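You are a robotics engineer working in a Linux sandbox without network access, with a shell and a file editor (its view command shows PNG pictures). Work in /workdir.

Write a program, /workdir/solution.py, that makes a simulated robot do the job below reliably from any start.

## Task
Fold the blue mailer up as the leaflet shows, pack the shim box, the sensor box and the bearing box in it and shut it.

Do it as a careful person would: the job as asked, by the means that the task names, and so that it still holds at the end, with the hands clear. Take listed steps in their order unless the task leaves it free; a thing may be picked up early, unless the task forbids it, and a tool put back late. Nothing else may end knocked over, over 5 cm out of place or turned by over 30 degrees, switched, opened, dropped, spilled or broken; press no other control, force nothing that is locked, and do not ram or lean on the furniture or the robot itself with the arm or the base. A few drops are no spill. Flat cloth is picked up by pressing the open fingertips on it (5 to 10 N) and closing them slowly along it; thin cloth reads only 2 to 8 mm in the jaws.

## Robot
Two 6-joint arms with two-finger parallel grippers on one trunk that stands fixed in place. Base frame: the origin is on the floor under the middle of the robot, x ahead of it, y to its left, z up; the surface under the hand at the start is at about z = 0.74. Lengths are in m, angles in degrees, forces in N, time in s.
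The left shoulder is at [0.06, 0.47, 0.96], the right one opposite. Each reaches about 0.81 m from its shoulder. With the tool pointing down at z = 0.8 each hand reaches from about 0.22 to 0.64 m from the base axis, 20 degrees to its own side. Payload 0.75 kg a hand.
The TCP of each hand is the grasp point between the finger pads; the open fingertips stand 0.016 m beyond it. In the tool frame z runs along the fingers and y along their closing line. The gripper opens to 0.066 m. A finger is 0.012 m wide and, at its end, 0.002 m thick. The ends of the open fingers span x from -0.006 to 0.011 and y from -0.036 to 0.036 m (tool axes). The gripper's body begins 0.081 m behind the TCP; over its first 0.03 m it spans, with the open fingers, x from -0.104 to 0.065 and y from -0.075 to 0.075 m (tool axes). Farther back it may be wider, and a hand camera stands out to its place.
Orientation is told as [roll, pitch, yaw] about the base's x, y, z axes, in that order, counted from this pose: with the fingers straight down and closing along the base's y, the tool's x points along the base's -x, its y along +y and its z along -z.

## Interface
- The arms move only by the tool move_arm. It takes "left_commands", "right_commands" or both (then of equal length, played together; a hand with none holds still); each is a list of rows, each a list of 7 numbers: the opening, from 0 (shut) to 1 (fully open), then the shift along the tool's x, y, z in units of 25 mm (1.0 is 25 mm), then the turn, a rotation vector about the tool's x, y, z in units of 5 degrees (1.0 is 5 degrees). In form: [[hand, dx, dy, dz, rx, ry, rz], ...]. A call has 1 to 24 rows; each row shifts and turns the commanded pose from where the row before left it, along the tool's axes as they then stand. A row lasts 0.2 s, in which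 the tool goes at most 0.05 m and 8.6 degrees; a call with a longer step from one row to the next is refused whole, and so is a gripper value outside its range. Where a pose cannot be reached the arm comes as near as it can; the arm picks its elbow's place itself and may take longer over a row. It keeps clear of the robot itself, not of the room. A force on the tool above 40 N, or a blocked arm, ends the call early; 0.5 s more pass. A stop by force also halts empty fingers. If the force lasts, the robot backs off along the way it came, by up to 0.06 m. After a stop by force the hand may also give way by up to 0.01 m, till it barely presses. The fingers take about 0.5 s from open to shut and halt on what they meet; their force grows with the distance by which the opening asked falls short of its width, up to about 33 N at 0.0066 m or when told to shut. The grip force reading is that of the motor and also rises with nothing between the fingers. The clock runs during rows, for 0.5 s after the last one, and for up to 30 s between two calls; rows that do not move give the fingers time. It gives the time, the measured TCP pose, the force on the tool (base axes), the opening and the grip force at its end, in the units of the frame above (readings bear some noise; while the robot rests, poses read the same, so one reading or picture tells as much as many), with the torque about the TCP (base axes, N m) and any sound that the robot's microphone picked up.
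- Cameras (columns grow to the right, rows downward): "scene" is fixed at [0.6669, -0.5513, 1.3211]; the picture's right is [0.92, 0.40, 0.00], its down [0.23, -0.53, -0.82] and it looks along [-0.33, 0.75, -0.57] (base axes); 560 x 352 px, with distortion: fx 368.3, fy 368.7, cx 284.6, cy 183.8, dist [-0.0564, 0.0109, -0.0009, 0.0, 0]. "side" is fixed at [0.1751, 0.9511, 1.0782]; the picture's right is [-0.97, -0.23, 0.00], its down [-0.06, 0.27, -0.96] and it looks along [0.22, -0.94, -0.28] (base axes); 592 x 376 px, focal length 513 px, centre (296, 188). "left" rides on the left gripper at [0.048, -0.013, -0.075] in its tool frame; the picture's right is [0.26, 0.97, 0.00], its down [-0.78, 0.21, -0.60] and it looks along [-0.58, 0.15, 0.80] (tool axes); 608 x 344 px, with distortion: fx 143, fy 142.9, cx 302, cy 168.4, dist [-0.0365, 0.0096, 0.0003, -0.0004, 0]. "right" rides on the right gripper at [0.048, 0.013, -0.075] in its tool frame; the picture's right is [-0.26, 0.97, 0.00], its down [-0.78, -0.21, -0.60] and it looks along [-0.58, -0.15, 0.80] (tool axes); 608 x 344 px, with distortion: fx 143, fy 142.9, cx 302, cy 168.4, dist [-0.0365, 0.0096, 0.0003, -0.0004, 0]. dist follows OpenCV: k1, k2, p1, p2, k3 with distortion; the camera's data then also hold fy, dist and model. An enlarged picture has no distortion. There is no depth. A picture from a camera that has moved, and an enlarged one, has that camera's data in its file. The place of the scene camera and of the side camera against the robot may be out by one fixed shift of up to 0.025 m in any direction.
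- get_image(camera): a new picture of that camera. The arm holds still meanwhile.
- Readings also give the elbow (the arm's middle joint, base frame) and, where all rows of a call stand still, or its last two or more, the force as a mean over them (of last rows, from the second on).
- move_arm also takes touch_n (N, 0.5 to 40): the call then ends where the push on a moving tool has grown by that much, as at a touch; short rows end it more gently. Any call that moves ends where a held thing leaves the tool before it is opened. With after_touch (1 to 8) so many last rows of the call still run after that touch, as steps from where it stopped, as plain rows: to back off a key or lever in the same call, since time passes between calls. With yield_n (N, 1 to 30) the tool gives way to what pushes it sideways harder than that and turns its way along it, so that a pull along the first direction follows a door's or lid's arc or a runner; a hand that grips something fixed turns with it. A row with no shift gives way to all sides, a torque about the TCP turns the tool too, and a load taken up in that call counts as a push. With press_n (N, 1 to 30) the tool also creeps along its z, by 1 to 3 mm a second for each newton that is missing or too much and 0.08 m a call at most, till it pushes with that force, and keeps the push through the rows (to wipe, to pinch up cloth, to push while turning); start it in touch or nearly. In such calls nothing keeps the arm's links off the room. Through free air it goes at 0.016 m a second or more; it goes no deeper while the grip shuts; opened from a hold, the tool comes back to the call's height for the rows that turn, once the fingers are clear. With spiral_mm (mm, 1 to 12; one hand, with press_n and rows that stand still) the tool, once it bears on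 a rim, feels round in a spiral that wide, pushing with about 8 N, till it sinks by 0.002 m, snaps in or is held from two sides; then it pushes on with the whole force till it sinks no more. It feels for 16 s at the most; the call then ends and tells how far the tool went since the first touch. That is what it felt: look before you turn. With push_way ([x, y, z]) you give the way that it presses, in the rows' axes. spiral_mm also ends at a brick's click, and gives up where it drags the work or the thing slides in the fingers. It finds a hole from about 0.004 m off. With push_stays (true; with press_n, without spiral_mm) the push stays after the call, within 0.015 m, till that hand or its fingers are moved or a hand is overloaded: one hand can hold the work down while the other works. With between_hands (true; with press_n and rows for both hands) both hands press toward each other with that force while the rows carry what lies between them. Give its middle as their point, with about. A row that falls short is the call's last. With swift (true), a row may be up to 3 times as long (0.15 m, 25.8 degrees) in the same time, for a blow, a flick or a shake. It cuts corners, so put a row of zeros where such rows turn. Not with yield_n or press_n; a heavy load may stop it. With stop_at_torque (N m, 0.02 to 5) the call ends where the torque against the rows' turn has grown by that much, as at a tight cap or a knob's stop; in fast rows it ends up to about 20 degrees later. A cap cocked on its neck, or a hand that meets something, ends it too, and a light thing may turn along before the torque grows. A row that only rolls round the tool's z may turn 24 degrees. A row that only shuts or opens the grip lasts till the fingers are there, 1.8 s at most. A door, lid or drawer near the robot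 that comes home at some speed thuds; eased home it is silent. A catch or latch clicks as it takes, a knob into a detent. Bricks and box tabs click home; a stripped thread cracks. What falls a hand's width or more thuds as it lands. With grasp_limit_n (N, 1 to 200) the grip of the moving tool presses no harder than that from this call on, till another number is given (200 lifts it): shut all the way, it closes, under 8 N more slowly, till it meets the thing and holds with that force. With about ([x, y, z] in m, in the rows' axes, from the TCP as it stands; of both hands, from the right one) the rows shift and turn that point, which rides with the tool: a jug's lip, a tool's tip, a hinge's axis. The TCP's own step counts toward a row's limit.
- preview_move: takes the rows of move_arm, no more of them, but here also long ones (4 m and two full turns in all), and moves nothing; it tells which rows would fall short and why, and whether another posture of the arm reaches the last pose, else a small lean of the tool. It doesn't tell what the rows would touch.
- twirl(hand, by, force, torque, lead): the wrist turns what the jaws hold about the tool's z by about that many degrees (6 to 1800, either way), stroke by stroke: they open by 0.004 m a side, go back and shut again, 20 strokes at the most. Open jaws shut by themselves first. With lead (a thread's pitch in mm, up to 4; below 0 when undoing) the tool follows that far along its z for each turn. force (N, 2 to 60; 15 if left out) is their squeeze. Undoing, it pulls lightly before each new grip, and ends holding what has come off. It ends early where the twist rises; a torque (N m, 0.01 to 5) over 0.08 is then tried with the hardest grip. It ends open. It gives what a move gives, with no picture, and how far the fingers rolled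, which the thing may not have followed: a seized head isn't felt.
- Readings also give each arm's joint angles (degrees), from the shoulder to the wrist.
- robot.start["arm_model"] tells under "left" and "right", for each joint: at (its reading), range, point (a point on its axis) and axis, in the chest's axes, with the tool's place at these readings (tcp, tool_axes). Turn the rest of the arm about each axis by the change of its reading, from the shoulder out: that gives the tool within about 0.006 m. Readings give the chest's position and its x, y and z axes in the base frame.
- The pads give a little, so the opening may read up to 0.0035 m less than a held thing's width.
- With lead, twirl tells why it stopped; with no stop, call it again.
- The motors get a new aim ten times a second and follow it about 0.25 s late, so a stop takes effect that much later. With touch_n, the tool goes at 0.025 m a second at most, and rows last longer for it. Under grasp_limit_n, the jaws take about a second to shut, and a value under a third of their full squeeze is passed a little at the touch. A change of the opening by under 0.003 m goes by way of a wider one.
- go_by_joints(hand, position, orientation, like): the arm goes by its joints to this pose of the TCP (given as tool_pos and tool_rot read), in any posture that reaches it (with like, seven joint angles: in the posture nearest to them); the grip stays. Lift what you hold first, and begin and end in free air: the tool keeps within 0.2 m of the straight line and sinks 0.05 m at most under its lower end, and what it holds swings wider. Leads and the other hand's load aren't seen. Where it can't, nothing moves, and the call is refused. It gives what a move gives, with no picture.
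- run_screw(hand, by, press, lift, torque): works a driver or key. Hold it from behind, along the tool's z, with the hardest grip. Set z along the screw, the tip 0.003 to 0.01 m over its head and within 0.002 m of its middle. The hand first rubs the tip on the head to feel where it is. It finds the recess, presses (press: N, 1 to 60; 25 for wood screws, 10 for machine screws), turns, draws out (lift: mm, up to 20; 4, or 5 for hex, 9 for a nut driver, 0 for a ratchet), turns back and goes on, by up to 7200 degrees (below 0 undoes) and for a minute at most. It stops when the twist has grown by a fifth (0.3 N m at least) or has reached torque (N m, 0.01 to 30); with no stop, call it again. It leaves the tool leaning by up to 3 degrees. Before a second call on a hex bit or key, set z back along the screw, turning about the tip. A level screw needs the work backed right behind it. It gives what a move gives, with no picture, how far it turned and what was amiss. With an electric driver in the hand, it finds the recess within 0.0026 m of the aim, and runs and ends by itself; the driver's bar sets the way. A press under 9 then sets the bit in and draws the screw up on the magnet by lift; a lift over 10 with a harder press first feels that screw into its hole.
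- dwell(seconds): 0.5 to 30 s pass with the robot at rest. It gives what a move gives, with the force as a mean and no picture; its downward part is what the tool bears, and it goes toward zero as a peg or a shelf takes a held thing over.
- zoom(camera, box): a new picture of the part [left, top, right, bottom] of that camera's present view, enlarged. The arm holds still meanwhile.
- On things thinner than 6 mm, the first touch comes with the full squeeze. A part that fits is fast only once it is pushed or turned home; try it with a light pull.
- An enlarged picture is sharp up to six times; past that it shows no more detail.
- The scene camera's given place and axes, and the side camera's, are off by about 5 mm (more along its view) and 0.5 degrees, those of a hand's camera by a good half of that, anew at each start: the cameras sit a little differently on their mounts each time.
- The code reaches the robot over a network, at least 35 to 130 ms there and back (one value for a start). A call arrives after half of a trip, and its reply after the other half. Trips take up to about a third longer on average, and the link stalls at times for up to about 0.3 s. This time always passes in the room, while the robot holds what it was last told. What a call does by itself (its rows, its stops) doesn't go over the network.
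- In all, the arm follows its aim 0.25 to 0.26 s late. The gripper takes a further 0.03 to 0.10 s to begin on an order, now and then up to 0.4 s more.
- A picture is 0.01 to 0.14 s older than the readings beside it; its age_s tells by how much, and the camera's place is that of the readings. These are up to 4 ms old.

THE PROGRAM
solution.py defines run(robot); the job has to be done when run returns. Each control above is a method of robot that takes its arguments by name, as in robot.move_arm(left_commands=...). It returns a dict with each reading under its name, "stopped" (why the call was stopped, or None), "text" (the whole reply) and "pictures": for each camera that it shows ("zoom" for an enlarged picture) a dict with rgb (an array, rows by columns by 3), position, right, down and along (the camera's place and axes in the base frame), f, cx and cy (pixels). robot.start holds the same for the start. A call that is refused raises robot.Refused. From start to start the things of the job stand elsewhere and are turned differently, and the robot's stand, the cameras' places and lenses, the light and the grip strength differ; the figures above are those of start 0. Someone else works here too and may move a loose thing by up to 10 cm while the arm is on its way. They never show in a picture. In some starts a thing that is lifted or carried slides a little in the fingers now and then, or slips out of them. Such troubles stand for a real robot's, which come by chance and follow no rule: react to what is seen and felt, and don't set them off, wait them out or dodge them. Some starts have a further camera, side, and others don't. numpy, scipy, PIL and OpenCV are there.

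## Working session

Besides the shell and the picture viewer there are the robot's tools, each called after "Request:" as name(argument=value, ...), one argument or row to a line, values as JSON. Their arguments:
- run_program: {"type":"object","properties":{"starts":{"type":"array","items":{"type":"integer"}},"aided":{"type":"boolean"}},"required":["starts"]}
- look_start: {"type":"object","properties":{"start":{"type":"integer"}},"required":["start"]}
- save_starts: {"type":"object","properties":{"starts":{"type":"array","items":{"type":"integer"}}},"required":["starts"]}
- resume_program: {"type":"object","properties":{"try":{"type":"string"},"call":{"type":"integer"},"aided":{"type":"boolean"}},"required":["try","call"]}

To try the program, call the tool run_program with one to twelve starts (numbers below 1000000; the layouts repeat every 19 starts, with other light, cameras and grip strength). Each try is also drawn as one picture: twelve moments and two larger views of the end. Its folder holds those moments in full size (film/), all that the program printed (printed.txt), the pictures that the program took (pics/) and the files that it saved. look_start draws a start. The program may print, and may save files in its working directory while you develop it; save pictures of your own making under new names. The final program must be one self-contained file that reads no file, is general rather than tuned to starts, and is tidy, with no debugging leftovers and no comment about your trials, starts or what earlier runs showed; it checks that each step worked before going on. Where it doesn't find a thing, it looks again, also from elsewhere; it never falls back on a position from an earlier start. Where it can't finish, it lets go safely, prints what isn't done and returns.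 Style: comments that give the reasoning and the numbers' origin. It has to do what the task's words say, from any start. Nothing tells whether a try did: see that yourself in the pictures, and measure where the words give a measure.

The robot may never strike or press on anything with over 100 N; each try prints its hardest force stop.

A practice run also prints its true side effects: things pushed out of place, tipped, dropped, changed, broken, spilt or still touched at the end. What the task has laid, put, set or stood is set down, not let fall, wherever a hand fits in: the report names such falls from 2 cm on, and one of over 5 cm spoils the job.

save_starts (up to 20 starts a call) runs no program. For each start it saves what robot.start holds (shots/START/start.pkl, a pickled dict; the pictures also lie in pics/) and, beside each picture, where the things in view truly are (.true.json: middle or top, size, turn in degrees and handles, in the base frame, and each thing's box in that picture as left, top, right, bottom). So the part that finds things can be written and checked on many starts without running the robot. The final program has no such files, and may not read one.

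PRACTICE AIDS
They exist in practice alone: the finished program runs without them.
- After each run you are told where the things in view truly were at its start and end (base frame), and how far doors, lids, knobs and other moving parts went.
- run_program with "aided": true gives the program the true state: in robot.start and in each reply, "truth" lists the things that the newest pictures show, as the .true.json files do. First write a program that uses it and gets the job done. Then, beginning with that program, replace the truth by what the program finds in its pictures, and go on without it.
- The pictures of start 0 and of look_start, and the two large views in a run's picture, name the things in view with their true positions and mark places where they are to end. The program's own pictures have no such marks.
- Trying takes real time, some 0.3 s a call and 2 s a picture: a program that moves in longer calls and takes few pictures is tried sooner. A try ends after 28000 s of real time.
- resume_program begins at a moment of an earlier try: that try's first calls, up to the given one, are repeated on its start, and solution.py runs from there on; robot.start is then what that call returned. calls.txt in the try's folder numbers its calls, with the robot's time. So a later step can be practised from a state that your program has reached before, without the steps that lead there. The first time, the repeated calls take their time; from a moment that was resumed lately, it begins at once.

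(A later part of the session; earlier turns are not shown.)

```bash
cd /workdir; ls; wc -l src/*.py; cat final.sh; cat build.sh; cat src/d_see.py src/k_main.py
```

```text
__pycache__
build.sh
dev
final.sh
out.sh
pics
runs
shots
solution.py
src
src_076
src_078
start0
v
  155 src/a_geom.py
  112 src/b_camera.py
  147 src/c_blank.py
  189 src/c_shape.py
  260 src/d_rig.py
   31 src/d_room.py
   53 src/d_see.py
   97 src/e_fold.py
  184 src/f_walls.py
   90 src/g_ears.py
  168 src/h_sides.py
  206 src/i_pack.py
   79 src/j_lid.py
   93 src/k_main.py
 1864 total
#!/bin/bash
# writes the final solution.py: src without the development hooks
cd /workdir; cat src/*.py | grep -vE '^\s+(trace|note|note_box|begun|stage|mishap)\(rig' | python3 -c "
import sys,re; s=sys.stdin.read(); s=re.sub(r'\n{4,}','\n\n\n',s); s=re.sub(r'\n+(# -{20,})',r'\n\n\n\1',s); sys.stdout.write(s)" > solution.py; python3 -m py_compile solution.py; wc solution.py
#!/bin/bash
# usage: build.sh dev/experiment.py [checkpoint path]
cd /workdir; cat src/*.py dev/harness.py $1 > solution.py
if [ -n "$2" ]; then echo "CK='/workdir/$2'" >> solution.py; python3 -c "import pickle;print('resume at call',pickle.load(open('$2','rb'))['n'])"; else echo "CK=None" >> solution.py; fi
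cat src/*.py > dev/lib.py; python3 -m py_compile solution.py
python3 dev/dry.py


# ---------------------------------------------------------------- keeping track of the mailer

def beside(mailer, h, x=-35):
    """Above the side flap and ahead of the lid's wing: from here a hand sees the whole mailer, and gets
    anywhere without brushing the card."""
    return placed(mailer.tool(h, -70, 25, -130), at(mailer.T, (x, (209 + x / 4) * SIDE[h], 150)))


def side_creases(h):
    return [h + " outer wall", h + " wall top", h + " inner wall"]


def lies_flat(mailer, name):
    return name == "floor" or abs(mailer.angles[name]) < 2 and lies_flat(mailer, PANELS[name][0])


def glance(rig, mailer, hands, off=2.0, loose=(), unsure=()):
    """Correct the mailer from what these hands see where they are; it may be off by that many mm. The loose
    creases may be off by 15 degrees and the unsure ones by any angle. Tells whether the pictures agree."""
    def spread(name):
        if name in loose or name in unsure:
            return 15
        fixed = lies_flat(mailer, name) or name.split()[0] in mailer.latched and "wing" not in name
        return 0.5 if fixed else 10 if name == "lid" else 5
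    new, stray, met = fit_mailer([rig.look(h) for h in hands], mailer,
                                 vec(off, off, off / 2.5, *map(spread, mailer.angles)), unsure)
    note(rig, mailer, new, stray, met)
    # A true fit has up to 0.17 of its silhouette off the blue, which is the white print.
    if stray > 0.23 or met < 50 * len(hands):
        return False
    mailer.T = new.T
    for name, angle in new.angles.items():
        if spread(name) > 0.5:
            mailer.angles[name] = max(angle, 0) if lies_flat(mailer, PANELS[name][0]) else angle
    return True


def survey(rig, mailer, loose=(), unsure=()):
    """Both hands, free of the card, look at the mailer: from beside it, and if they cannot make it out
    there, from higher up."""
    for rise, off in ((0, 10), (70, 30), (130, 30)):
        rig.travel({h: (pose(p=rise * vec(-0.3, 0.4 * s, 1)) @ beside(mailer, h), FULL_GAP) for h, s in SIDE.items()})
        before = mailer.T
        if glance(rig, mailer, SIDE, off, loose, unsure):
            if not rise and np.linalg.norm(apart(before, mailer.T)) < 30:
                return
            rig.travel({h: (beside(mailer, h), FULL_GAP) for h in SIDE})
            if glance(rig, mailer, SIDE, 5, loose):
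                return
        unsure = [name for name in mailer.angles if name.split()[0] not in mailer.latched or "wing" in name]
    raise GiveUp("the mailer cannot be made out")


# ---------------------------------------------------------------- the job

def back_off(rig):
    """After a mishap: let go, draw each hand back along its fingers, then up and out to its own side."""
    for h, arm in rig.arms.items():
        arm.from_here()
        arm.part, arm.push = tip(), NO_PUSH
    for h, arm in rig.arms.items():
        for way in (lambda T: T, lambda T: pose(p=10 * Z) @ T @ pose(p=-60 * Z), lambda T: pose(p=(-15, 50 * SIDE[h], 70)) @ T):
            try:
                if arm.aim[2, 3] < TABLE + 230:
                    rig.move({h: [(way(arm.aim), min(arm.gap + 10, FULL_GAP))]}, 70, free=False, least=0.6, squeeze=200)
            except GiveUp:
                arm.from_here()
    for h, arm in rig.arms.items():
        rig.travel({h: (parked(h), FULL_GAP)})
        # Far off its aim in free air, the arm has another command than the one that is kept here.
        if arm.off > 7:
            arm.restart()


def clear_table(rig, mailer, boxes):
    spot_boxes(rig, boxes)
    for name in boxes:
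        if boxes[name] is None:
            find_box(rig, mailer, boxes, name)
    for name in sorted(boxes, key=lambda name: -abs(boxes[name][1, 3])):
        if in_the_way(mailer, name, boxes[name]):
            park(rig, mailer, boxes, name)


def steps(rig, mailer, boxes):
    """The leaflet's steps: what each brings about, the test for it, the work, and the creases that it bends."""
    angles = mailer.angles
    for wall in ("back wall", "front wall"):
        yield "the %s raised" % wall, lambda: angles[wall] > 30, lambda: raise_wall(rig, mailer, wall), [wall]
        yield "the %s upright" % wall, lambda: angles[wall] > (76 if wall == "back wall" else 80), lambda: overbend(rig, mailer, wall, 151), [wall]
    for h in SIDE:
        ears = [h + " front ear", h + " back ear"]
        yield "the %s ears in" % h, lambda: min(map(angles.get, ears)) > 75, lambda: fold_ears(rig, mailer, h), []
    for h in SIDE:
        yield "the %s wall latched" % h, lambda: h in mailer.latched, lambda: fold_side(rig, mailer, h), side_creases(h)
    for name in STACK:
        yield "the %s packed" % name, lambda: name not in boxes, lambda: pack(rig, mailer, boxes, name), []
    wings = [h + " lid wing" for h in SIDE]
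    for h, wing in zip(SIDE, wings):
        yield "the %s folded" % wing, lambda: angles[wing] > 70, lambda: fold_wing(rig, mailer, h), ["lid"]
    yield ("the lid shut", lambda: angles["back wall"] + angles["lid"] > 168 and min(map(angles.get, wings)) > 70,
           lambda: shut_lid(rig, mailer, "left"), ["lid", "tuck flap"])


def work_through(rig, mailer, boxes):
    """Each step is tried till the pictures show it done, four times at the most."""
    for what, done, work, creases in steps(rig, mailer, boxes):
        for attempt in range(5):
            if done():
                break
            if attempt == 4:
                raise GiveUp("could not get " + what)
            stage(rig, mailer, boxes, what, attempt)
            try:
                if len(mailer.latched) < 2:
                    clear_table(rig, mailer, boxes)
                bring(rig, mailer)
                work()
            except GiveUp as trouble:
                print("On the way to %s: %s" % (what, trouble))
                mishap(rig, trouble)
                back_off(rig)
            survey(rig, mailer, unsure=creases)
        print("Done:", what)


def do_job(rig):
    blank = spot_blank(rig.look("scene"))[0]
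    rig.move({h: [parked(h)] for h in SIDE}, 200, 40)
    mailer, boxes = Mailer(calibrate(rig, blank)), dict.fromkeys(BOXES)
    begun(rig, mailer, boxes)
    work_through(rig, mailer, boxes)


def run(robot):
    rig = Rig(robot)
    try:
        do_job(rig)
    except (GiveUp, robot.Refused) as trouble:
        print("The mailer is not packed and shut: %s. Only the steps named above are done." % trouble)
    try:
        back_off(rig)
    except (GiveUp, robot.Refused) as trouble:
        print("The hands could not be drawn back:", trouble)
```

```bash
cd /workdir; cat src/i_pack.py
```

```text
# ---------------------------------------------------------------- the three boxes

# Each box's place in the stack (x in the mailer's frame, turn, height of its underside) and the tool's
# tilt. In the middle, the stack is clear of the wings and the tuck flap.
STACK = {"shim box": (4, 0, CARD, 14), "sensor box": (-9, -90, CARD + 16, 18), "bearing box": (-9, 0, CARD + 33, 14)}
GRIP = 22.0


def grip_on(tilt):
    """The tool's pose in the frame under a box's middle: jaws across its width, tips 4 mm above its underside."""
    return placed(tilted(0, tilt, 180), (0, 0, 4 + 5 * sind(tilt)))


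def hand_for(mailer, box):
    return "left" if box[1, 3] > mailer.T[1, 3] else "right"


def best_grip(mailer, h, box, tilts, q6):
    """The box's frame, either way round, and the grip on it that has most room; of equal ones, that with
    the wrist's roll nearest to q6."""
    return max(((frame, grip_on(tilt)) for frame in (box, box @ pose(rot(180 * Z))) for tilt in tilts),
               key=lambda way: ease(mailer, h, way[0] @ way[1]) - abs(inverse(h, way[0] @ way[1])[5] - q6) / 40)


def spot_boxes(rig, boxes, cameras=("scene", "left", "right"), least=0.3):
    """Note roughly where the boxes that are in view lie. Seen from afar, the leaflet's foot can pass for the
    white box with a match of up to 0.4, so a box is looked for near its last place first."""
    views = [rig.look(camera) for camera in cameras]
    for name, last in boxes.items():
        found = [spot_box([view], name, near=last) for view in views]
        box, match = max(found, key=lambda f: f[1])
        if match > least + 0.15 * (name == "sensor box"):
            boxes[name] = box


def touch_on(mailer, h, name, box):
    """The pose with most room in which shut fingertips rest on the middle of a box."""
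    return max((placed(tilted(toward * SIDE[h], 12, yaw), at(box, (0, 0, BOXES[name][0][2] + 1)))
                for toward in (-90, -150, 0) for yaw in range(-135, 181, 45)), key=lambda T: ease(mailer, h, T, 0))


def coax(rig, mailer, h, name, box, shift):
    """Slide a box under a fingertip, where there is no room for the jaws. Returns its new frame."""
    T = touch_on(mailer, h, name, box)
    rig.travel({h: (pose(p=90 * Z) @ T, 0)})
    rig.hold({h: T}, 5)
    T = rig[h].aim
    rig.move({h: [(pose(p=t * shift) @ T, 0, 3 * unit(shift) - 5 * Z) for t in (0.1, 1)]}, 40, free=False)
    rig.let_up(h, by=90)
    return pose(p=shift) @ box


def find_box(rig, mailer, boxes, name, tilts=(0, 14, 28), q6=lambda h: 0):
    """Bring a hand over the box, 100 mm above its grip, and measure the box from there. If it is not at its
    last place, the hands look over the table on both sides. Returns the hand, the box's frame and the grip."""
    lookouts = [on_table(x, y, 0) for y in (380, -360)[::-1 if name == "bearing box" else 1] for x in (330, 470)]
    for _ in range(10):
        if boxes[name] is None:
            if not lookouts:
                break
            h = hand_for(mailer, lookouts[0])
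            rig.travel({h: (placed(tilted(0, 8, -90 * SIDE[h]), at(lookouts.pop(0), (0, 0, 260))), FULL_GAP)})
            spot_boxes(rig, boxes, ("scene", h), 0.15)
            continue
        h = hand_for(mailer, boxes[name])
        frame, grip = best_grip(mailer, h, boxes[name], tilts, q6(h))
        T = frame @ grip if ease(mailer, h, frame @ grip) > 6 else touch_on(mailer, h, name, frame)
        rig.travel({h: (pose(p=100 * Z) @ T, FULL_GAP)})
        view = rig.look(h)
        box, match = spot_box([view], name, near=frame)
        note_box(rig, name, box, match)
        if match < 0.35:
            box, match = max((box, match), spot_box([view], name), key=lambda found: found[1])
        # Half under the robot's plate, a box matches by 0.2 only: then two looks must agree on its place.
        boxes[name] = box if match > 0.15 else None
        if match > 0.15 and np.linalg.norm(apart(frame, box)[:2]) < (45 if match > 0.35 else 6):
            frame, grip = best_grip(mailer, h, box, tilts, q6(h))
            if ease(mailer, h, frame @ grip) > 6:
                return h, frame, grip
            boxes[name] = coax(rig, mailer, h, name, box, 70 * unit(vec(390, 400 * SIDE[h], TABLE) - box[:3, 3]))
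    raise GiveUp("the %s is not to be found" % name)


def holds(rig, h, name):
    return abs(rig[h].gap - BOXES[name][0][1] + 1) < 4


def pick(rig, h, name, T):
    """Take the box with the tool at T and lift it just clear of the table. Tells whether the jaws hold it."""
    rig.travel({h: (pose(p=45 * Z) @ T, FULL_GAP)})
    rig.move({h: [pose(p=22 * Z) @ T]}, 80)
    rig.settle(h, within=1.5)
    rig.move({h: [T]}, 40, free=False)
    # A finger that lands on the box stays 12 mm high.
    if rig[h].off < 7:
        rig.move({h: [(T, 0)]}, squeeze=GRIP)
        if holds(rig, h, name):
            rig.move({h: [pose(p=24 * Z) @ T]}, 60)
    trace(rig, "picked gap %.1f" % rig[h].gap)
    if holds(rig, h, name):
        return True
    rig.move({h: [(rig[h].aim, min(rig[h].gap + 12, FULL_GAP)), pose(p=45 * Z) @ T]}, 80, free=False, least=0.6, squeeze=200)
    return False


def set_down(rig, h, name, T):
    arm = rig[h]
    if holds(rig, h, name):
        rig.move({h: [pose(p=10 * Z) @ T]}, 70)
        rig.settle(h, within=1.5)
        rig.move({h: [pose(p=-1.5 * Z) @ T]}, 20, free=False)
    trace(rig, "set gap %.1f" % arm.gap)
    if not holds(rig, h, name):
        raise GiveUp("the %s has slipped out of the jaws" % name)
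    arm.from_here()
    rig.move({h: [(arm.aim, BOXES[name][0][1] + 12)] * 3}, free=False, squeeze=200)


def in_the_way(mailer, name, box):
    """Whether a box at this place could meet the blank as it slides to the work place, or a hand that works
    low over the table there (the two rectangles hold all that the hands sweep up to 24 mm high)."""
    points = at(box, box_slab(name, 8).hull)
    x, y = points[:, 0], np.abs(points[:, 1])
    if ((x > 250) & (x < 555) & (y < 305) | (x > 380) & (x < 480) & (y < 380)).any():
        return True
    return mailer.angles["back wall"] < 30 and any(
        cv2.pointPolygonTest(np.float32(OUTLINE), tuple(p[:2]), False) > 0
        for t in np.linspace(0, 1, 6) for p in at(inv(blend(mailer.T, FIRST, t)), points))


def park(rig, mailer, boxes, name):
    """Set a box that is in the way aside, to the nearest place that is not and has room for the jaws.
    The table reaches to 510 mm on either side, or farther."""
    def free(place):
        return all(np.linalg.norm(place[:3, 3] - p) > 120 for p in others) and ease(mailer, h, place @ grip) > 8 \
            and not any(in_the_way(mailer, name, pose(p=-inward * SIDE[h] * Y) @ place) for inward in (0, 25))
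    for _ in range(4):
        h, frame, grip = find_box(rig, mailer, boxes, name)
        if not in_the_way(mailer, name, frame):
            return
        others = [box[:3, 3] for other, box in boxes.items() if other != name and box is not None]
        places = (on_table(x, y * SIDE[h], yaw) for x in range(290, 501, 30) for y in range(380, 461, 20) for yaw in (0, 180))
        goal = next(filter(free, sorted(places, key=lambda place: np.linalg.norm(apart(frame, place)))), None)
        if goal is None:
            raise GiveUp("there is no room to set the %s aside" % name)
        if pick(rig, h, name, frame @ grip):
            rig.travel({h: (pose(p=24 * Z) @ goal @ grip, 0)}, 150)
            set_down(rig, h, name, goal @ grip)
            boxes[name] = goal
            rig.move({h: [pose(p=100 * Z) @ goal @ grip]})
            return
    raise GiveUp("the %s cannot be gripped" % name)


def lies_inside(rig, mailer, h, name):
    """Tells whether the hand, above the mailer, sees the box in it. One that lies where the wings or the
    tuck flap will come down is slid to the middle."""
    box, match = spot_box([rig.look(h)], name, STACK[name][2], mailer.T)
    note_box(rig, name, box, match)
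    box = pose(p=STACK[name][2] * Z) @ box
    x, y, _ = at(inv(mailer.T) @ box, box_slab(name).hull).T
    if match < 0.2 or abs(x.mean()) > 45 or abs(y.mean()) > 75:
        return False
    if x.min() < -54 or np.abs(y).max() > 72:
        coax(rig, mailer, h, name, box, at(mailer.T, (2, 0, STACK[name][2])) - box[:3, 3])
    return True


def pack(rig, mailer, boxes, name):
    x, turn, z, tilt = STACK[name]

    def way_in(h):
        """The tool beside the mailer, over it and at the box's place in the stack."""
        goal = mailer.T @ pose(rot(SIDE[h] * turn * Z), (x, 0, z)) @ grip_on(tilt)
        over = pose(p=(97 - z) * Z - 8 * mailer.T[:3, 0]) @ goal
        if turn:
            over = turn_about(over[:3, 3], -6 * mailer.T[:3, 1]) @ over
        return pose(p=mailer.T[:3, :3] @ (-40, 170 * SIDE[h], 0)) @ over, over, goal
    if boxes[name] is None:
        # It has slipped on the way, and may have fallen in.
        side, over, _ = way_in("left")
        rig.travel({"left": (side, FULL_GAP)})
        rig.move({"left": [over]})
        if lies_inside(rig, mailer, "left", name):
            del boxes[name]
        rig.move({"left": [over, side]})
        if name not in boxes:
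            return
    for _ in range(4):
        h, frame, grip = find_box(rig, mailer, boxes, name, [tilt], lambda h: inverse(h, way_in(h)[2])[5])
        if pick(rig, h, name, frame @ grip):
            break
    else:
        raise GiveUp("the %s cannot be gripped" % name)
    boxes[name] = None
    side, over, goal = way_in(h)
    # The box is carried low for as long as it can be, so that it has not far to fall if it slips.
    rig.travel({h: (pose(p=mailer.T[:3, :3] @ (0, 50 * SIDE[h], -71)) @ side, 0)}, 180)
    rig.move({h: [side, over]})
    set_down(rig, h, name, goal)
    del boxes[name]
    rig.move({h: [over, (over, FULL_GAP)]})
    lies_inside(rig, mailer, h, name)
    rig.move({h: [over, side]})
```

```bash
cd /workdir; cat src/c_shape.py src/d_room.py
```

```text
# ---------------------------------------------------------------- matching shapes to pictures

class Slab:
    """A convex outline (clockwise from above) with a thickness: a panel of the card, or a box."""

    def __init__(self, outline, thickness):
        corners = np.c_[np.array(outline, float), np.zeros(len(outline))]
        sides = [(a, unit(b - a), np.linalg.norm(b - a)) for a, b in zip(corners, np.roll(corners, -1, 0))]
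        ring = np.array([a + s * t for a, t, length in sides for s in np.arange(0, length, 25)])
        self.thickness, self.hull = thickness, np.vstack([ring, ring + thickness * Z])
        self.rim, self.along = np.array([(a + s * t, t) for a, t, length in sides
                                         for s in np.arange(3, length - 2.9, 4)]).transpose(1, 0, 2)
        self.out = np.cross(Z, self.along)


SLABS = {name: Slab(panel[3], CARD) for name, panel in PANELS.items()}


def silhouette(view, slabs, frames, shrink=1, T=None):
    """The pixels that the slabs cover, in a picture shrunk that many times."""
    points = np.vstack([at(frame, slab.hull) for slab, frame in zip(slabs, frames)])
    d = at(inv(view.T if T is None else T), points)
    ahead = np.hypot(d[:, 0], d[:, 1]) < 3 * d[:, 2]
    px = np.int32(16 * ((view.project(points, T) + 0.5) / shrink - 0.5))
    mask, first = np.zeros(np.int32(view.size[::-1] // shrink), np.uint8), 0
    for slab in slabs:
        part = slice(first, first + len(slab.hull))
        first = part.stop
        if ahead[part].sum() > 2:
            cv2.fillConvexPoly(mask, cv2.convexHull(px[part][ahead[part]]), 1, shift=4)
    return mask


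def climb(score, x, steps, halvings):
    """Pattern search for the highest score: step along each axis while that helps, then halve the steps."""
    best = score(x)
    for scale in 0.5 ** np.arange(halvings + 1):
        for _ in range(4):
            before = best
            for step in np.diag(steps * scale)[np.flatnonzero(steps)]:
                for way in (step, -step):
                    moved = False
                    while (new := score(x + way)) > best:
                        x, best, moved = x + way, new, True
                    if moved:
                        break
            if best == before:
                break
    return x, best


def card_evidence(view, shrink):
    """+1 where the picture shows the card's blue, -1 where it shows the table's brown, -0.6 where it is bright
    and grey (the room, but also the card's print), and 0 where it is dark: the arms are, and they may hide the card."""
    rgb = np.float32(cv2.resize(view.rgb, tuple(np.int32(view.size // shrink).tolist()), interpolation=cv2.INTER_AREA))
    red, blue = rgb[..., 0], blueness(rgb[..., 0], rgb[..., 2])
    return np.float32(np.select([blue > 0.12, (blue < -0.1) & (red > 75), (blue < 0.04) & (red > 110)], [1, -1, -0.6]))


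def outline_edges(view, frames, T, reach):
    """Where the model's silhouette has an edge of the card near it: for each such point its panel, its place
    on the flat blank, the edge's pixel and its outward normal."""
    covered = silhouette(view, SLABS.values(), frames, T=T)
    rows = []
    for k, (slab, frame) in enumerate(zip(SLABS.values(), frames)):
        eye = at(inv(frame), T[:3, 3])
        # Where a cut edge faces the camera, its far border is the outline; elsewhere its near one is.
        top = (((eye - slab.rim) * slab.out).sum(1) < 0) == (eye[2] > CARD / 2)
        flat = slab.rim + np.outer(top, CARD * Z)
        rows.append((np.full(len(flat), k), flat, at(frame, flat), slab.along @ frame[:3, :3].T, slab.out @ frame[:3, :3].T))
    panel, flat, points, tangents, outward = map(np.concatenate, zip(*rows))
    px, n = view.across(points, tangents, outward, T)
    ok = view.within(px, 6) & (at(inv(T), points)[:, 2] > 25) & ~((abs(flat[:, 1]) > 244) & (abs(abs(flat[:, 0]) - 30) < 13))
    for beyond in (2, 4):
        i, j = np.int32(np.round(np.where(ok[:, None], px + beyond * n, 0))).T
        ok &= covered[j, i] == 0
    panel, flat, px, n = panel[ok], flat[ok], px[ok], n[ok]
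    steps = np.arange(-reach - 5, reach + 5.1, 0.5)
    r, _, b = view.sample(px[:, None] + steps[:, None] * n[:, None])
    blue, allowed = blueness(r, b), np.zeros(r.shape, bool)
    allowed[:, 10:-8] = (np.maximum(blue[:, :-18], blue[:, 5:-13]) > 0.1) & (blue[:, 17:-1] < 0.02) & (r[:, 14:-4] > 70)
    offset, ok = steepest(r, allowed, steps, reach, 15)
    return panel[ok], flat[ok], (px + offset[:, None] * n)[ok], n[ok]


def fit_mailer(views, mailer, spread, unsure=()):
    """Bring the mailer's pose and creases into line with the pictures: first by the overlap of its silhouette
    with the blue, then by the edges. spread tells how far off x, y, the heading and each crease may be.
    Returns the new mailer, the share of its silhouette that lies on something else than card, and the
    number of edge points that it meets within a pixel."""
    known = vec(*mailer.angles.values())

    def shaped(x):
        new = Mailer(on_table(*(mailer.T[:2, 3] + x[:2]), heading(mailer.T) + x[2]))
        new.angles = dict(zip(mailer.angles, known + x[3:len(spread)]))
        return new
    evidence = [card_evidence(view, 2) for view in views]

    def overlap(x):
        frames = shaped(x).frames()
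        return sum(cv2.sumElems(e * silhouette(view, SLABS.values(), frames, 2))[0] for view, e in zip(views, evidence)) \
            - 15 * np.abs(x / spread).sum()
    x = np.zeros(len(spread))
    for _ in range(1 + bool(unsure)):
        x, _ = climb(overlap, x, np.minimum(spread, 12) * (spread > 2.5), 2)
        # A crease that may not have done what it was meant to is tried all the way round.
        for k in (list(mailer.angles).index(name) for name in unsure):
            axis = np.eye(len(x))[3 + k]
            x = max([x] + [x + (a - known[k] - x[3 + k]) * axis for a in range(-20, 121, 10)], key=overlap)
    # Each camera may be 0.7 mm and 0.2 degrees from where the arm's readings put it.
    x, spread_all = np.r_[x, np.zeros(6 * len(views))], np.r_[spread, np.tile(np.repeat([0.7, 0.2], 3), len(views))]

    def cameras(x):
        return [view.T @ nudge(off) for view, off in zip(views, x[len(spread):].reshape(-1, 6))]
    for reach in (8, 5, 3, 2):
        frames = shaped(x).frames()
        edges = [outline_edges(view, frames, T, reach) for view, T in zip(views, cameras(x))]

        def errors(x):
            frames = np.array(shaped(x).frames())
            return np.concatenate([
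                ((view.project((frames[k, :3, :3] @ flat[..., None])[..., 0] + frames[k, :3, 3], T) - seen) * n).sum(1)
                for view, T, (k, flat, seen, n) in zip(views, cameras(x), edges)])
        x, _ = refine(errors, x, spread_all, max(0.6, reach / 3), 2)
    frames = shaped(x).frames()
    seen = np.concatenate([e[silhouette(view, SLABS.values(), frames, 2, T) > 0] for view, e, T in zip(views, evidence, cameras(x))])
    return shaped(x), -seen[seen < 0].sum() / max(np.abs(seen).sum(), 1), (np.abs(errors(x)) < 1).sum()


# Length, width and height of each box, and how its chroma differs from the table's (medians of scene
# and hand pictures; the table's own chroma varies by 0.03 within a picture).
BOXES = {"shim box": ((90, 52, 16), (0, -0.55)),
         "sensor box": ((100, 46, 17), (-0.16, 0.28)),
         "bearing box": ((75, 50, 16), (-0.48, 0.02))}


def box_slab(name, margin=0):
    length, width, height = BOXES[name][0]
    return Slab(both_halves([(-length / 2 - margin, width / 2 + margin), (length / 2 + margin, width / 2 + margin)]), height)


def tones(rgb):
    """Red and blue against green, and green itself, as logarithms: so brightness and colour cast only add."""
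    r, g, b = np.moveaxis(np.log(np.float32(rgb) + 6), -1, 0)
    return np.stack([r - g, b - g, g], -1)


def box_evidence(view, name):
    """+1 where the picture shows this box's colour, -1 where it shows the table or the card, else 0."""
    top = view.from_above(table_grid(10, (200, 620), (-540, 540))).reshape(-1, 3)
    top = top[(blueness(top[:, 0], top[:, 2]) < -0.12) & (top[:, 0] > 70)]
    if len(top) < 30:
        return np.zeros(view.rgb.shape[:2], np.float32)
    off, colour = tones(cv2.blur(view.rgb, (2, 2))) - np.median(tones(top), 0), vec(*BOXES[name][1])
    share = off[..., :2] @ colour / (colour @ colour)
    aside = np.linalg.norm(off[..., :2] - share[..., None] * colour, axis=-1)
    # White has the chroma of the grey robot, so it must also be about as bright as the table.
    box = (share > 0.55) & (share < 2) & (aside < 0.14) & (off[..., 2] > (-0.3 if name == "sensor box" else -0.9))
    ground = (np.linalg.norm(off[..., :2], axis=-1) < 0.4 * np.linalg.norm(colour)) | (off[..., 1] > 0.55)
    return np.float32(box) - np.float32(ground & (off[..., 2] > -1))


def spot_box(views, name, z=0, near=None):
    """Pose of a box that lies z over the table, with its x along its length, and how well it matches (a
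    box in full view has 0.5 or more): first a search of the pictures as seen from above, then its silhouette."""
    (length, width, height), step = BOXES[name][0], 5
    span = ((105, 715), (-655, 655)) if near is None else near[:2, 3:] + vec(-110, 110)
    grid = table_grid(step, *span, TABLE + z + height)
    evidence = [box_evidence(view, name) for view in views]
    tops = np.array([view.from_above(grid, e) for view, e in zip(views, evidence)])
    top, found = tops.sum(0) / np.maximum(np.abs(tops).sum(0), 1), []
    for yaw in range(0, 180, 12):
        x, y = np.moveaxis(np.abs(step * (np.dstack(np.meshgrid(range(27), range(27))) - 13) @ rot(yaw * Z)[:2, :2]), -1, 0)
        beyond = np.maximum(x - length / 2, y - width / 2)
        inside, ring = np.float32(beyond < 0), np.float32((beyond > 9) & (beyond < 22))
        # The box's colour inside counts only with bare ground round it: the leaflet is white too.
        score = np.maximum(cv2.matchTemplate(top, inside / inside.sum(), cv2.TM_CCORR), 0) \
            * cv2.matchTemplate(top, -ring / ring.sum(), cv2.TM_CCORR)
        _, best, _, (i, j) = cv2.minMaxLoc(score)
        found.append((best, *grid[j + 13, i + 13, :2], yaw))
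    match, *x = max(found)
    slabs = [box_slab(name)]
    evidence = [e + 0.3 * (e == 0) for e in evidence]       # its label and shaded sides belong to it too

    def overlap(x):
        return sum(cv2.sumElems(e * silhouette(view, slabs, [pose(p=z * Z) @ on_table(*x)]))[0] for view, e in zip(views, evidence))
    return on_table(*climb(overlap, vec(*x), vec(4, 4, 4), 3)[0]), match


# ---------------------------------------------------------------- room for a hand

def filled(*blocks):
    return np.vstack([np.stack(np.meshgrid(*(np.linspace(a, b, 2 + (b - a) // 14) for a, b in block)), -1).reshape(-1, 3)
                      for block in blocks])


# The gripper's rail, camera, bracket and wrist, and the thick part of the +y finger when shut, as points
# in the tool frame, from the hand's description and pictures.
BODY = filled(((-33, 22), (-80, 80), (-110, -78)), ((22, 66), (-24, 24), (-98, -68)),
              ((-104, -30), (-23, 23), (-112, -81)), ((-35, 35), (-35, 35), (-230, -112)))
KNUCKLE = filled(((-33, 25), (25, 25), (-46, -46)), ((-25, 17), (32, 32), (-78, -78)), ((-17, 16), (14, 14), (-15, -15)))
# The plate that the arms stand on, their shoulders, and the back of the table with the leaflet and the cartons.
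KEEP_OUT = [(np.eye(4), vec(*low), vec(*high)) for low, high in (
    ((-200, -620, 783), (172, 620, 835)), ((0, 405, 835), (128, 535, 1020)), ((0, -535, 835), (128, -405, 1020)),
    ((655, -700, 0), (999, 700, 1010)))]


def clearance(mailer, T, gap):
    """Distance from the gripper to the room's blocks and to the rectangles round the mailer's panels."""
    hand = np.vstack([BODY, KNUCKLE + gap / 2 * Y, (KNUCKLE + gap / 2 * Y) * (1, -1, 1)])
    blocks = KEEP_OUT + [(frame, slab.hull.min(0), slab.hull.max(0)) for frame, slab in zip(mailer.frames(), SLABS.values())]
    return min(np.linalg.norm(points - np.clip(points, low, high), axis=1).min()
               for frame, low, high in blocks for points in [at(inv(frame) @ T, hand)])


def ease(mailer, h, T, gap=FULL_GAP):
    """How much room a hand has at T and above it, in its joints and round its body; under 6 it is not to be tried."""
    return min(min(slack(h, U), clearance(mailer, U, gap), 20) for U in (pose(p=z * Z) @ T for z in (0, 30, 60, 100)))
```

```bash
cd /workdir; cat src/d_rig.py; cat src/j_lid.py
```

```text
# ---------------------------------------------------------------- the arms

# Fitted to where the joints come to rest: each stops short of its command by FRICTION, against
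# its last movement, and hangs off it by SAG per metre of the lever that the hand's weight has on it;
# the friction too grows with that lever. STIFFNESS (N m per radian) is the slope of the force
# reading against each joint's lag.
FRICTION = vec(0.14, 0.1, 0.3, 0.21, 0.23, 0.23)
FRICTION_GROWTH = vec(0, 1.5, 0.63, 0, 0, 0)
SAG = vec(0, 2.04, 1.1, 6.1, 1.0, 0)
WEIGHT_AT = vec(0, 0, -142)
STIFFNESS = vec(65, 280, 280, 20, 100, 10)
FULL_GAP = 66.0
ROW = 0.2
NO_PUSH = np.zeros(3)


class Arm:
    """One arm: what it was told, what it reads and where it truly is."""

    def __init__(self, h, reading):
        self.h = h
        self.error = np.zeros(12)       # joint offsets, shift of the arm's foot, shift of the tool
        self.mount = mount(h)
        self.bias = np.zeros(6)
        self.part = tip()               # the point of the tool that pushes
        self.update(reading)
        self.restart()
        # At the start the arm hangs about 6 mm under a command that points straight down.
        self.command = pose(DOWN, self.read[:3, 3] + (1, 0, 6))

    def update(self, reading):
        roll, pitch, yaw = reading[self.h + "_tool_rot"]
        self.read = pose(rot(yaw * Z) @ rot(pitch * Y) @ rot(roll * X) @ DOWN,
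                         1000 * np.array(reading[self.h + "_tool_pos"]))
        self.q = inverse(self.h, self.read)
        self.gap = 1000 * reading[self.h + "_finger_gap"]
        self.force = np.array(reading[self.h + "_wrist_force"])

    def restart(self):
        """After a stop, the robot's command is the one that keeps the arm where it is."""
        self.aim, self.aim_gap = self.T, min(self.gap, FULL_GAP)
        self.q_aim, self.drag, self.push = self.q, np.zeros(6), NO_PUSH
        self.command = forward(self.h, self.q + self.lead(self.q))

    def true(self, q, error=None):
        e = self.error if error is None else error
        return pose(p=e[6:9]) @ forward(self.h, q + e[:6]) @ pose(p=e[9:])

    def joints(self, T):
        """The readings at which the tool truly has the pose T."""
        e = self.error
        return inverse(self.h, pose(p=-e[6:9]) @ T @ pose(p=-e[9:])) - e[:6]

    @property
    def T(self):
        return self.true(self.q)

    @property
    def off(self):
        """How far the tool is from its aim."""
        return np.linalg.norm(apart(self.T, self.aim)[:3])

    def levers(self, q, point):
        """How far this point of the tool goes for each joint, in metres per radian."""
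        here = at(forward(self.h, q), point)
        return np.array([at(forward(self.h, q + 0.01 * e), point) - here for e in np.eye(6)]) / np.radians(10)

    def give(self, way):
        """How far the pushing part gives way to a force along this direction, in mm per newton."""
        return 1000 * ((self.levers(self.q, self.part) @ way) ** 2 / STIFFNESS).sum()

    def lead(self, q):
        """How far the joints' commands must lie from q to hold the arm there with its push."""
        lever = self.levers(q, WEIGHT_AT)[:, 2]
        return self.bias + SAG * lever + (FRICTION + FRICTION_GROWTH * np.abs(lever)) * self.drag \
            + np.degrees(self.levers(q, self.part) @ self.push / STIFFNESS)

    def learn(self, joints=True, share=0.45):
        """In free air, what is left between aim and reading is partly an error of the lead."""
        self.bias = np.clip(self.bias + joints * share * np.clip(self.q_aim - self.q, -0.8, 0.8), -1.5, 1.5)

    def from_here(self):
        """Plan on from where the tool is, not from where it was meant to be."""
        self.aim, self.q_aim = self.T, self.q

    def row(self, T, gap, push):
        """The row of move_arm that aims the tool at T, leading each joint by its friction."""
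        q = self.joints(T)
        if (q < LIMITS[:, 0]).any() or (q > LIMITS[:, 1]).any() or q[2] < 12:
            raise GiveUp("the %s hand cannot reach %s" % (self.h, np.round(T[:3, 3])))
        self.drag, self.push = np.clip(self.drag + (q - self.q_aim) / 0.1, -1, 1), push
        step = apart(self.command, forward(self.h, q + self.lead(q)))
        step /= max(1, np.linalg.norm(step[:3]) / 49, np.linalg.norm(step[3:]) / 8.5)
        self.command = self.command @ nudge(step)
        self.aim, self.q_aim, self.aim_gap = T, q, gap
        return [float(np.clip(gap / FULL_GAP, 0, 1))] + (step / vec(25, 25, 25, 5, 5, 5)).tolist()


class Rig:
    """Both arms and the cameras, in the true base frame."""

    def __init__(self, robot):
        self.robot = robot
        self.arms = {h: Arm(h, robot.start) for h in SIDE}
        self.heard = ""

    def __getitem__(self, h):
        return self.arms[h]

    def take(self, reading):
        for arm in self.arms.values():
            arm.update(reading)
        self.heard += reading["text"]
        return reading

    def plan(self, ways, speed, spin, least):
        """Each hand's pose, gap and push, row by row."""
        rows, starts = [], [(self[h].aim, self[h].aim_gap, self[h].push) for h in ways]
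        for legs in zip(*ways.values()):
            ends = [(leg if isinstance(leg, tuple) else (leg,)) for leg in legs]
            ends = [end + start[len(end):] for start, end in zip(starts, ends)]
            steps = [apart(start[0], end[0]) for start, end in zip(starts, ends)]
            seconds = max(max(np.linalg.norm(s[:3]) / speed, np.linalg.norm(s[3:]) / spin, least) for s in steps)
            count = int(np.ceil(seconds / ROW - 1e-6))
            rows += [{h: (blend(A, B, t), gap_a + t * (gap_b - gap_a), push_a + t * (push_b - push_a))
                      for h, (A, gap_a, push_a), (B, gap_b, push_b) in zip(ways, starts, ends)}
                     for t in np.arange(1, count + 1) / count]
            starts = ends
        return rows

    def move(self, ways, speed=120.0, spin=35.0, free=True, least=0.2, squeeze=None):
        """Lead the hands through their waypoints together. ways maps a hand to a list of poses,
        (pose, gap) or (pose, gap, push); lists are of equal length. Speeds are per second, and a leg
        lasts least seconds or more. free tells that the hands touch nothing firmer than a flap."""
        plan, before, spare = self.plan(ways, speed, spin, least), {h: self[h].q for h in ways}, int(not free)
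        while plan:
            order = {h + "_commands": [self[h].row(*aims[h]) for aims in plan[:24]] for h in plan[0]}
            if squeeze:
                order["grasp_limit_n"] = squeeze
            reading = self.take(self.robot.move_arm(**order))
            why = reading["stopped"] or ("out of reach" if "out of reach" in reading["text"] else "")
            if not why:
                plan = plan[24:]
                continue
            stay = {h: (arm.aim, arm.aim_gap, arm.push) for h, arm in self.arms.items()}
            for arm in self.arms.values():
                arm.restart()
            # Card that gives way between the jaws reads as a lost grip, and the joints' friction can lift a
            # firm push to the force limit for a moment. A stop ends every push, so both hands ease back
            # in and go on; the caller checks its own grip. A second stop by force is an obstacle.
            spare -= "left the tool" not in why
            row = re.search(r"row (\d+)", why)
            if spare < 0 or not row:
                raise GiveUp("a move was stopped: " + why.split(";")[0])
            rest = [{**stay, **aims} for aims in plan[int(row[1]) - 1:]]
            plan = self.plan({h: [aim] for h, aim in rest[0].items()}, 40, 20, 0.4) + rest[1:]
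        for h in ways:
            if free and not self[h].push.any():
                self[h].learn((self[h].q - before[h]) * self[h].drag > 0.3)
                self[h].q_aim = self[h].q

    def travel(self, goals, speed=220.0):
        """Through free air to these (pose, gap), joint by joint: a straight path may pass a straight wrist."""
        ways = {}
        for h, (T, gap) in goals.items():
            arm = self[h]
            ways[h] = [(arm.true(q), gap) for q in np.linspace(arm.joints(arm.aim), arm.joints(T), 7)[1:-1]] + [(T, gap)]
        self.move(ways, speed, 40)

    def wait(self, seconds):
        """Let time pass. A firm push may creep up to the force limit, and is then taken up again more lightly."""
        if self.take(self.robot.dwell(seconds=float(seconds)))["stopped"]:
            stay = {h: [(arm.aim, arm.aim_gap, 0.8 * arm.push)] for h, arm in self.arms.items()}
            for arm in self.arms.values():
                arm.restart()
            self.move(stay, 40, 20, free=False, least=1.0)

    def settle(self, *hands, within=0.8):
        """In free air: correct what friction has left between the tools and their aims."""
        biases = {h: self[h].bias for h in hands}
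        for _ in range(3):
            off = [h for h in hands if self[h].off > within]
            if off:
                self.move({h: [self[h].aim] for h in off}, free=False)
            for h in off:
                self[h].learn()
                self[h].q_aim = self[h].q
        for h in hands:
            self[h].bias = biases[h]

    def hold(self, poses, newtons=8.0):
        """Come down from just above these poses until the fingertips rest on the card, and keep it down.
        The push is given to the joints as torques: a command straight down would drag the card along."""
        self.move({h: [pose(p=7 * Z) @ T] for h, T in poses.items()}, 60)
        self.move({h: [pose(p=-2.5 * Z) @ T] for h, T in poses.items()}, 20, free=False)
        for h in poses:
            self[h].from_here()
            self[h].drag = np.zeros(6)
        self.move({h: [(self[h].aim, self[h].aim_gap, -newtons * Z)] for h in poses}, free=False, least=0.6)

    def let_up(self, *hands, by=25.0):
        """End a hold and rise straight up."""
        for h in hands:
            self[h].from_here()
            self[h].push = np.zeros(3)
        self.move({h: [self[h].aim, pose(p=by * Z) @ self[h].aim] for h in hands}, 80, free=False)

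    def look(self, camera):
        """A picture, with the camera's pose as well as it is known."""
        view = View(self.robot.get_image(camera=camera)["pictures"][camera])
        if camera in SIDE:
            view.T = self[camera].T @ self[camera].mount
        return view


def parked(h):
    """Beside the work, high enough to pass over anything on the table."""
    return placed(tilted(0, 0, -40 * SIDE[h]), (310, 340 * SIDE[h], 960))


def calibrate(rig, blank):
    """Each hand looks at the flat blank from several poses. One fit then gives the blank's pose and
    the errors of both arms, so that the fingertips are known against the card to about 1 mm."""
    sights = []
    for h, s in SIDE.items():
        arm, views, qs = rig[h], [], []
        # x and y of the fingertips from the blank's middle, their height, and the tool's lean and yaw
        for x, y, z, toward, tilt, yaw in (
                (40, 150, 110, -60, 5, -30), (50, 60, 120, -10, 30, 20), (130, 60, 110, -60, 25, -30),
                (60, -20, 90, -90, 40, -80), (30, 60, 100, -150, 25, -130), (50, 170, 90, -120, 10, -170)):
            point = blank[:3, 3] + (x, s * y, z)
            point[0], point[1] = max(point[0], 320), s * max(s * point[1], y - 40)
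            rig.move({h: [placed(tilted(s * toward, tilt, s * yaw), point)]}, 200, 40)
            views.append(rig.look(h))
            qs.append(arm.q)
        rig.move({h: [parked(h)]}, 200, 40)
        arm.mount = find_mount(h, views, arm.gap)
        for view, q in zip(views, qs):
            view.T = arm.true(q) @ arm.mount
            fit = fit_blank(view, inv(spot_blank(view, blank)[0]) @ view.T)
            if fit:
                # 0.5 mm and 0.1 degrees of play in the joints come on top of the picture's own error
                spread = np.linalg.inv(fit[1]) + np.diag(np.repeat([0.5, 0.1], 3) ** 2)
                sights.append((h, q, fit[0], np.linalg.cholesky(np.linalg.inv(spread)).T))
        if sum(sight[0] == h for sight in sights) < 4:
            raise GiveUp("the %s hand's camera cannot make out the blank" % h)
    spread = np.r_[np.tile([1, 1, 1, 2, 2, 5, 2, 2, 2, 0.7, 0.7, 0.7], 2), 30, 30, 5]

    def errors(x):
        place = blank @ pose(rot(x[26] * Z), (x[24], x[25], 0))
        return np.concatenate([x / spread] + [
            weight @ apart(seen, inv(place) @ rig[h].true(q, x[:12] if h == "left" else x[12:24]) @ rig[h].mount)
            for h, q, seen, weight in sights])
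    x = least_squares(errors, least_squares(errors, np.zeros(27)).x, loss="soft_l1", f_scale=1.5).x
    rig["left"].error, rig["right"].error = x[:12], x[12:24]
    for arm in rig.arms.values():
        arm.aim = arm.true(arm.q_aim)
    return blank @ pose(rot(x[26] * Z), (x[24], x[25], 0))



# ---------------------------------------------------------------- the lid

def fold_wing(rig, mailer, h):
    """The lid would give way before the wing does, so the other hand holds it upright by the tuck flap,
    40 mm deep in its jaws."""
    other, upright = OTHER[h], {"back wall": 88, "lid": 0, "tuck flap": 0}
    out = SIDE[other] * mailer.T[:3, 1]

    def grip():
        frame = mailer.frame("tuck flap")
        return placed(from_side(other, frame, -25), at(frame, (239.3 + 22, 38 * SIDE[other], CARD / 2)))
    rig.travel({other: (grip() @ pose(p=-90 * Z), 56)})
    rig.move({other: [grip()]}, 90)
    mailer.angles.update(upright)
    rig.move({other: [(grip(), 0)] + [grip()] * 2}, 30, 15, free=False, squeeze=200)
    trace(rig, "holding %.1f" % rig[other].gap)
    if rig[other].gap < 1:
        raise GiveUp("the tuck flap is not in the jaws")
    overfold(rig, mailer, h, h + " lid wing", from_side(h, mailer.frame("lid"), -20), 190, 52, {"lid": 6})
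    trace(rig, "folded")
    rig.move({other: [(grip(), 40), grip(), grip() @ pose(p=-90 * Z)]}, 90, free=False, least=0.4)


def shut_lid(rig, mailer, h):
    """One hand pinches the tuck flap by its side edge, folds it and swings the lid down in one roll, till
    the flap's end is inside the front wall. That would tip the mailer, so the other hand holds a side wall
    down; then it takes the lid over before it can spring back, and presses it shut. The flap is not
    overbent: its spring against the wall is what keeps the lid down."""
    other, out = OTHER[h], SIDE[h] * mailer.T[:3, 1]

    def pinch(back, lid, fold):
        frame = mailer.frame("tuck flap", {"back wall": back, "lid": lid, "tuck flap": fold})
        return placed(from_side(h, frame, 10), at(frame, (239.3 + 23, 70.5 * SIDE[h], CARD / 2)))

    def press(lid):
        frame = mailer.frame("lid", {"back wall": 90, "lid": lid})
        return placed(mailer.tool(other, -70, 25, -70), at(frame, (222, 15 * SIDE[other], 0)))
    back, lid, fold = (mailer.angles[name] for name in ("back wall", "lid", "tuck flap"))
    start, end = pinch(back, lid, fold), pinch(90, 66, 98)
    rest = placed(mailer.tool(other, -90, 50, -180), at(mailer.T, (20, 90 * SIDE[other], 77.5)))
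    rig.travel({h: (pose(p=60 * out) @ start, 50), other: (pose(p=30 * Z - 30 * out) @ rest, 0)})
    rig.hold({other: rest}, 12)
    rig.move({h: [start]}, 80)
    rig.settle(h)
    rig.move({h: [(start, 0)] * 3}, free=False, squeeze=200)
    trace(rig, "pinched %.1f" % rig[h].gap)
    if rig[h].gap < 1:
        raise GiveUp("the tuck flap is not in the jaws")
    rig.move({h: [pinch(*np.maximum(row, (min(back, 86), min(lid, 35), fold))) for row in (
        (86, -2, 20), (86, 3, 40), (86, 8, 60), (86, 14, 80), (86, 24, 98), (86, 36, 108))]}, 40, 25, free=False)
    for more in (0, 3, 6):
        rig.move({h: [pinch(86 - more, 44 + more, 111 + more)]}, 40, 25, free=False)
        rig.wait(5)
        trace(rig, "ready")
        rig.move({h: [pinch(86 - more, 57 + more, 111 + more), pinch(87, 64, 108), pinch(90, 66, 103)]}, 40, 25, free=False)
        trace(rig, "entered")
        # If the flap's end has landed on the front wall, the hand is held up by 20 mm or more.
        if rig[h].off < 10:
            break
    else:
        raise GiveUp("the tuck flap will not go in")
    mailer.angles.update({"back wall": 90, "lid": 66, "tuck flap": 98})
    rig.let_up(other, by=15)
    rig.travel({other: (pose(p=40 * Z - 130 * out) @ press(60), 0)})
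    rig.move({other: [pose(p=25 * Z) @ press(60), press(60)]}, 100)
    rig.move({other: [press(66.5)]}, 30, free=False)
    trace(rig, "taken over")
    rig.move({h: [end, (end, 10), end, end, pose(p=30 * out) @ end, pose(p=90 * out + 30 * Z) @ end]}, 60, free=False)
    trace(rig, "let go")
    rig.move({other: [(press(a), 0, -5 * Z) for a in (76, 84, 91)]}, 25, free=False)
    rig.wait(10)
    trace(rig, "pressed")
    # A lid that does not go down, or a mailer that has tipped, keeps the finger 13 mm or more from its aim.
    if rig[other].off > 9:
        raise GiveUp("the lid does not go down")
    rig.let_up(other, by=60)
    mailer.angles.update({"lid": 90, "tuck flap": 85})
```

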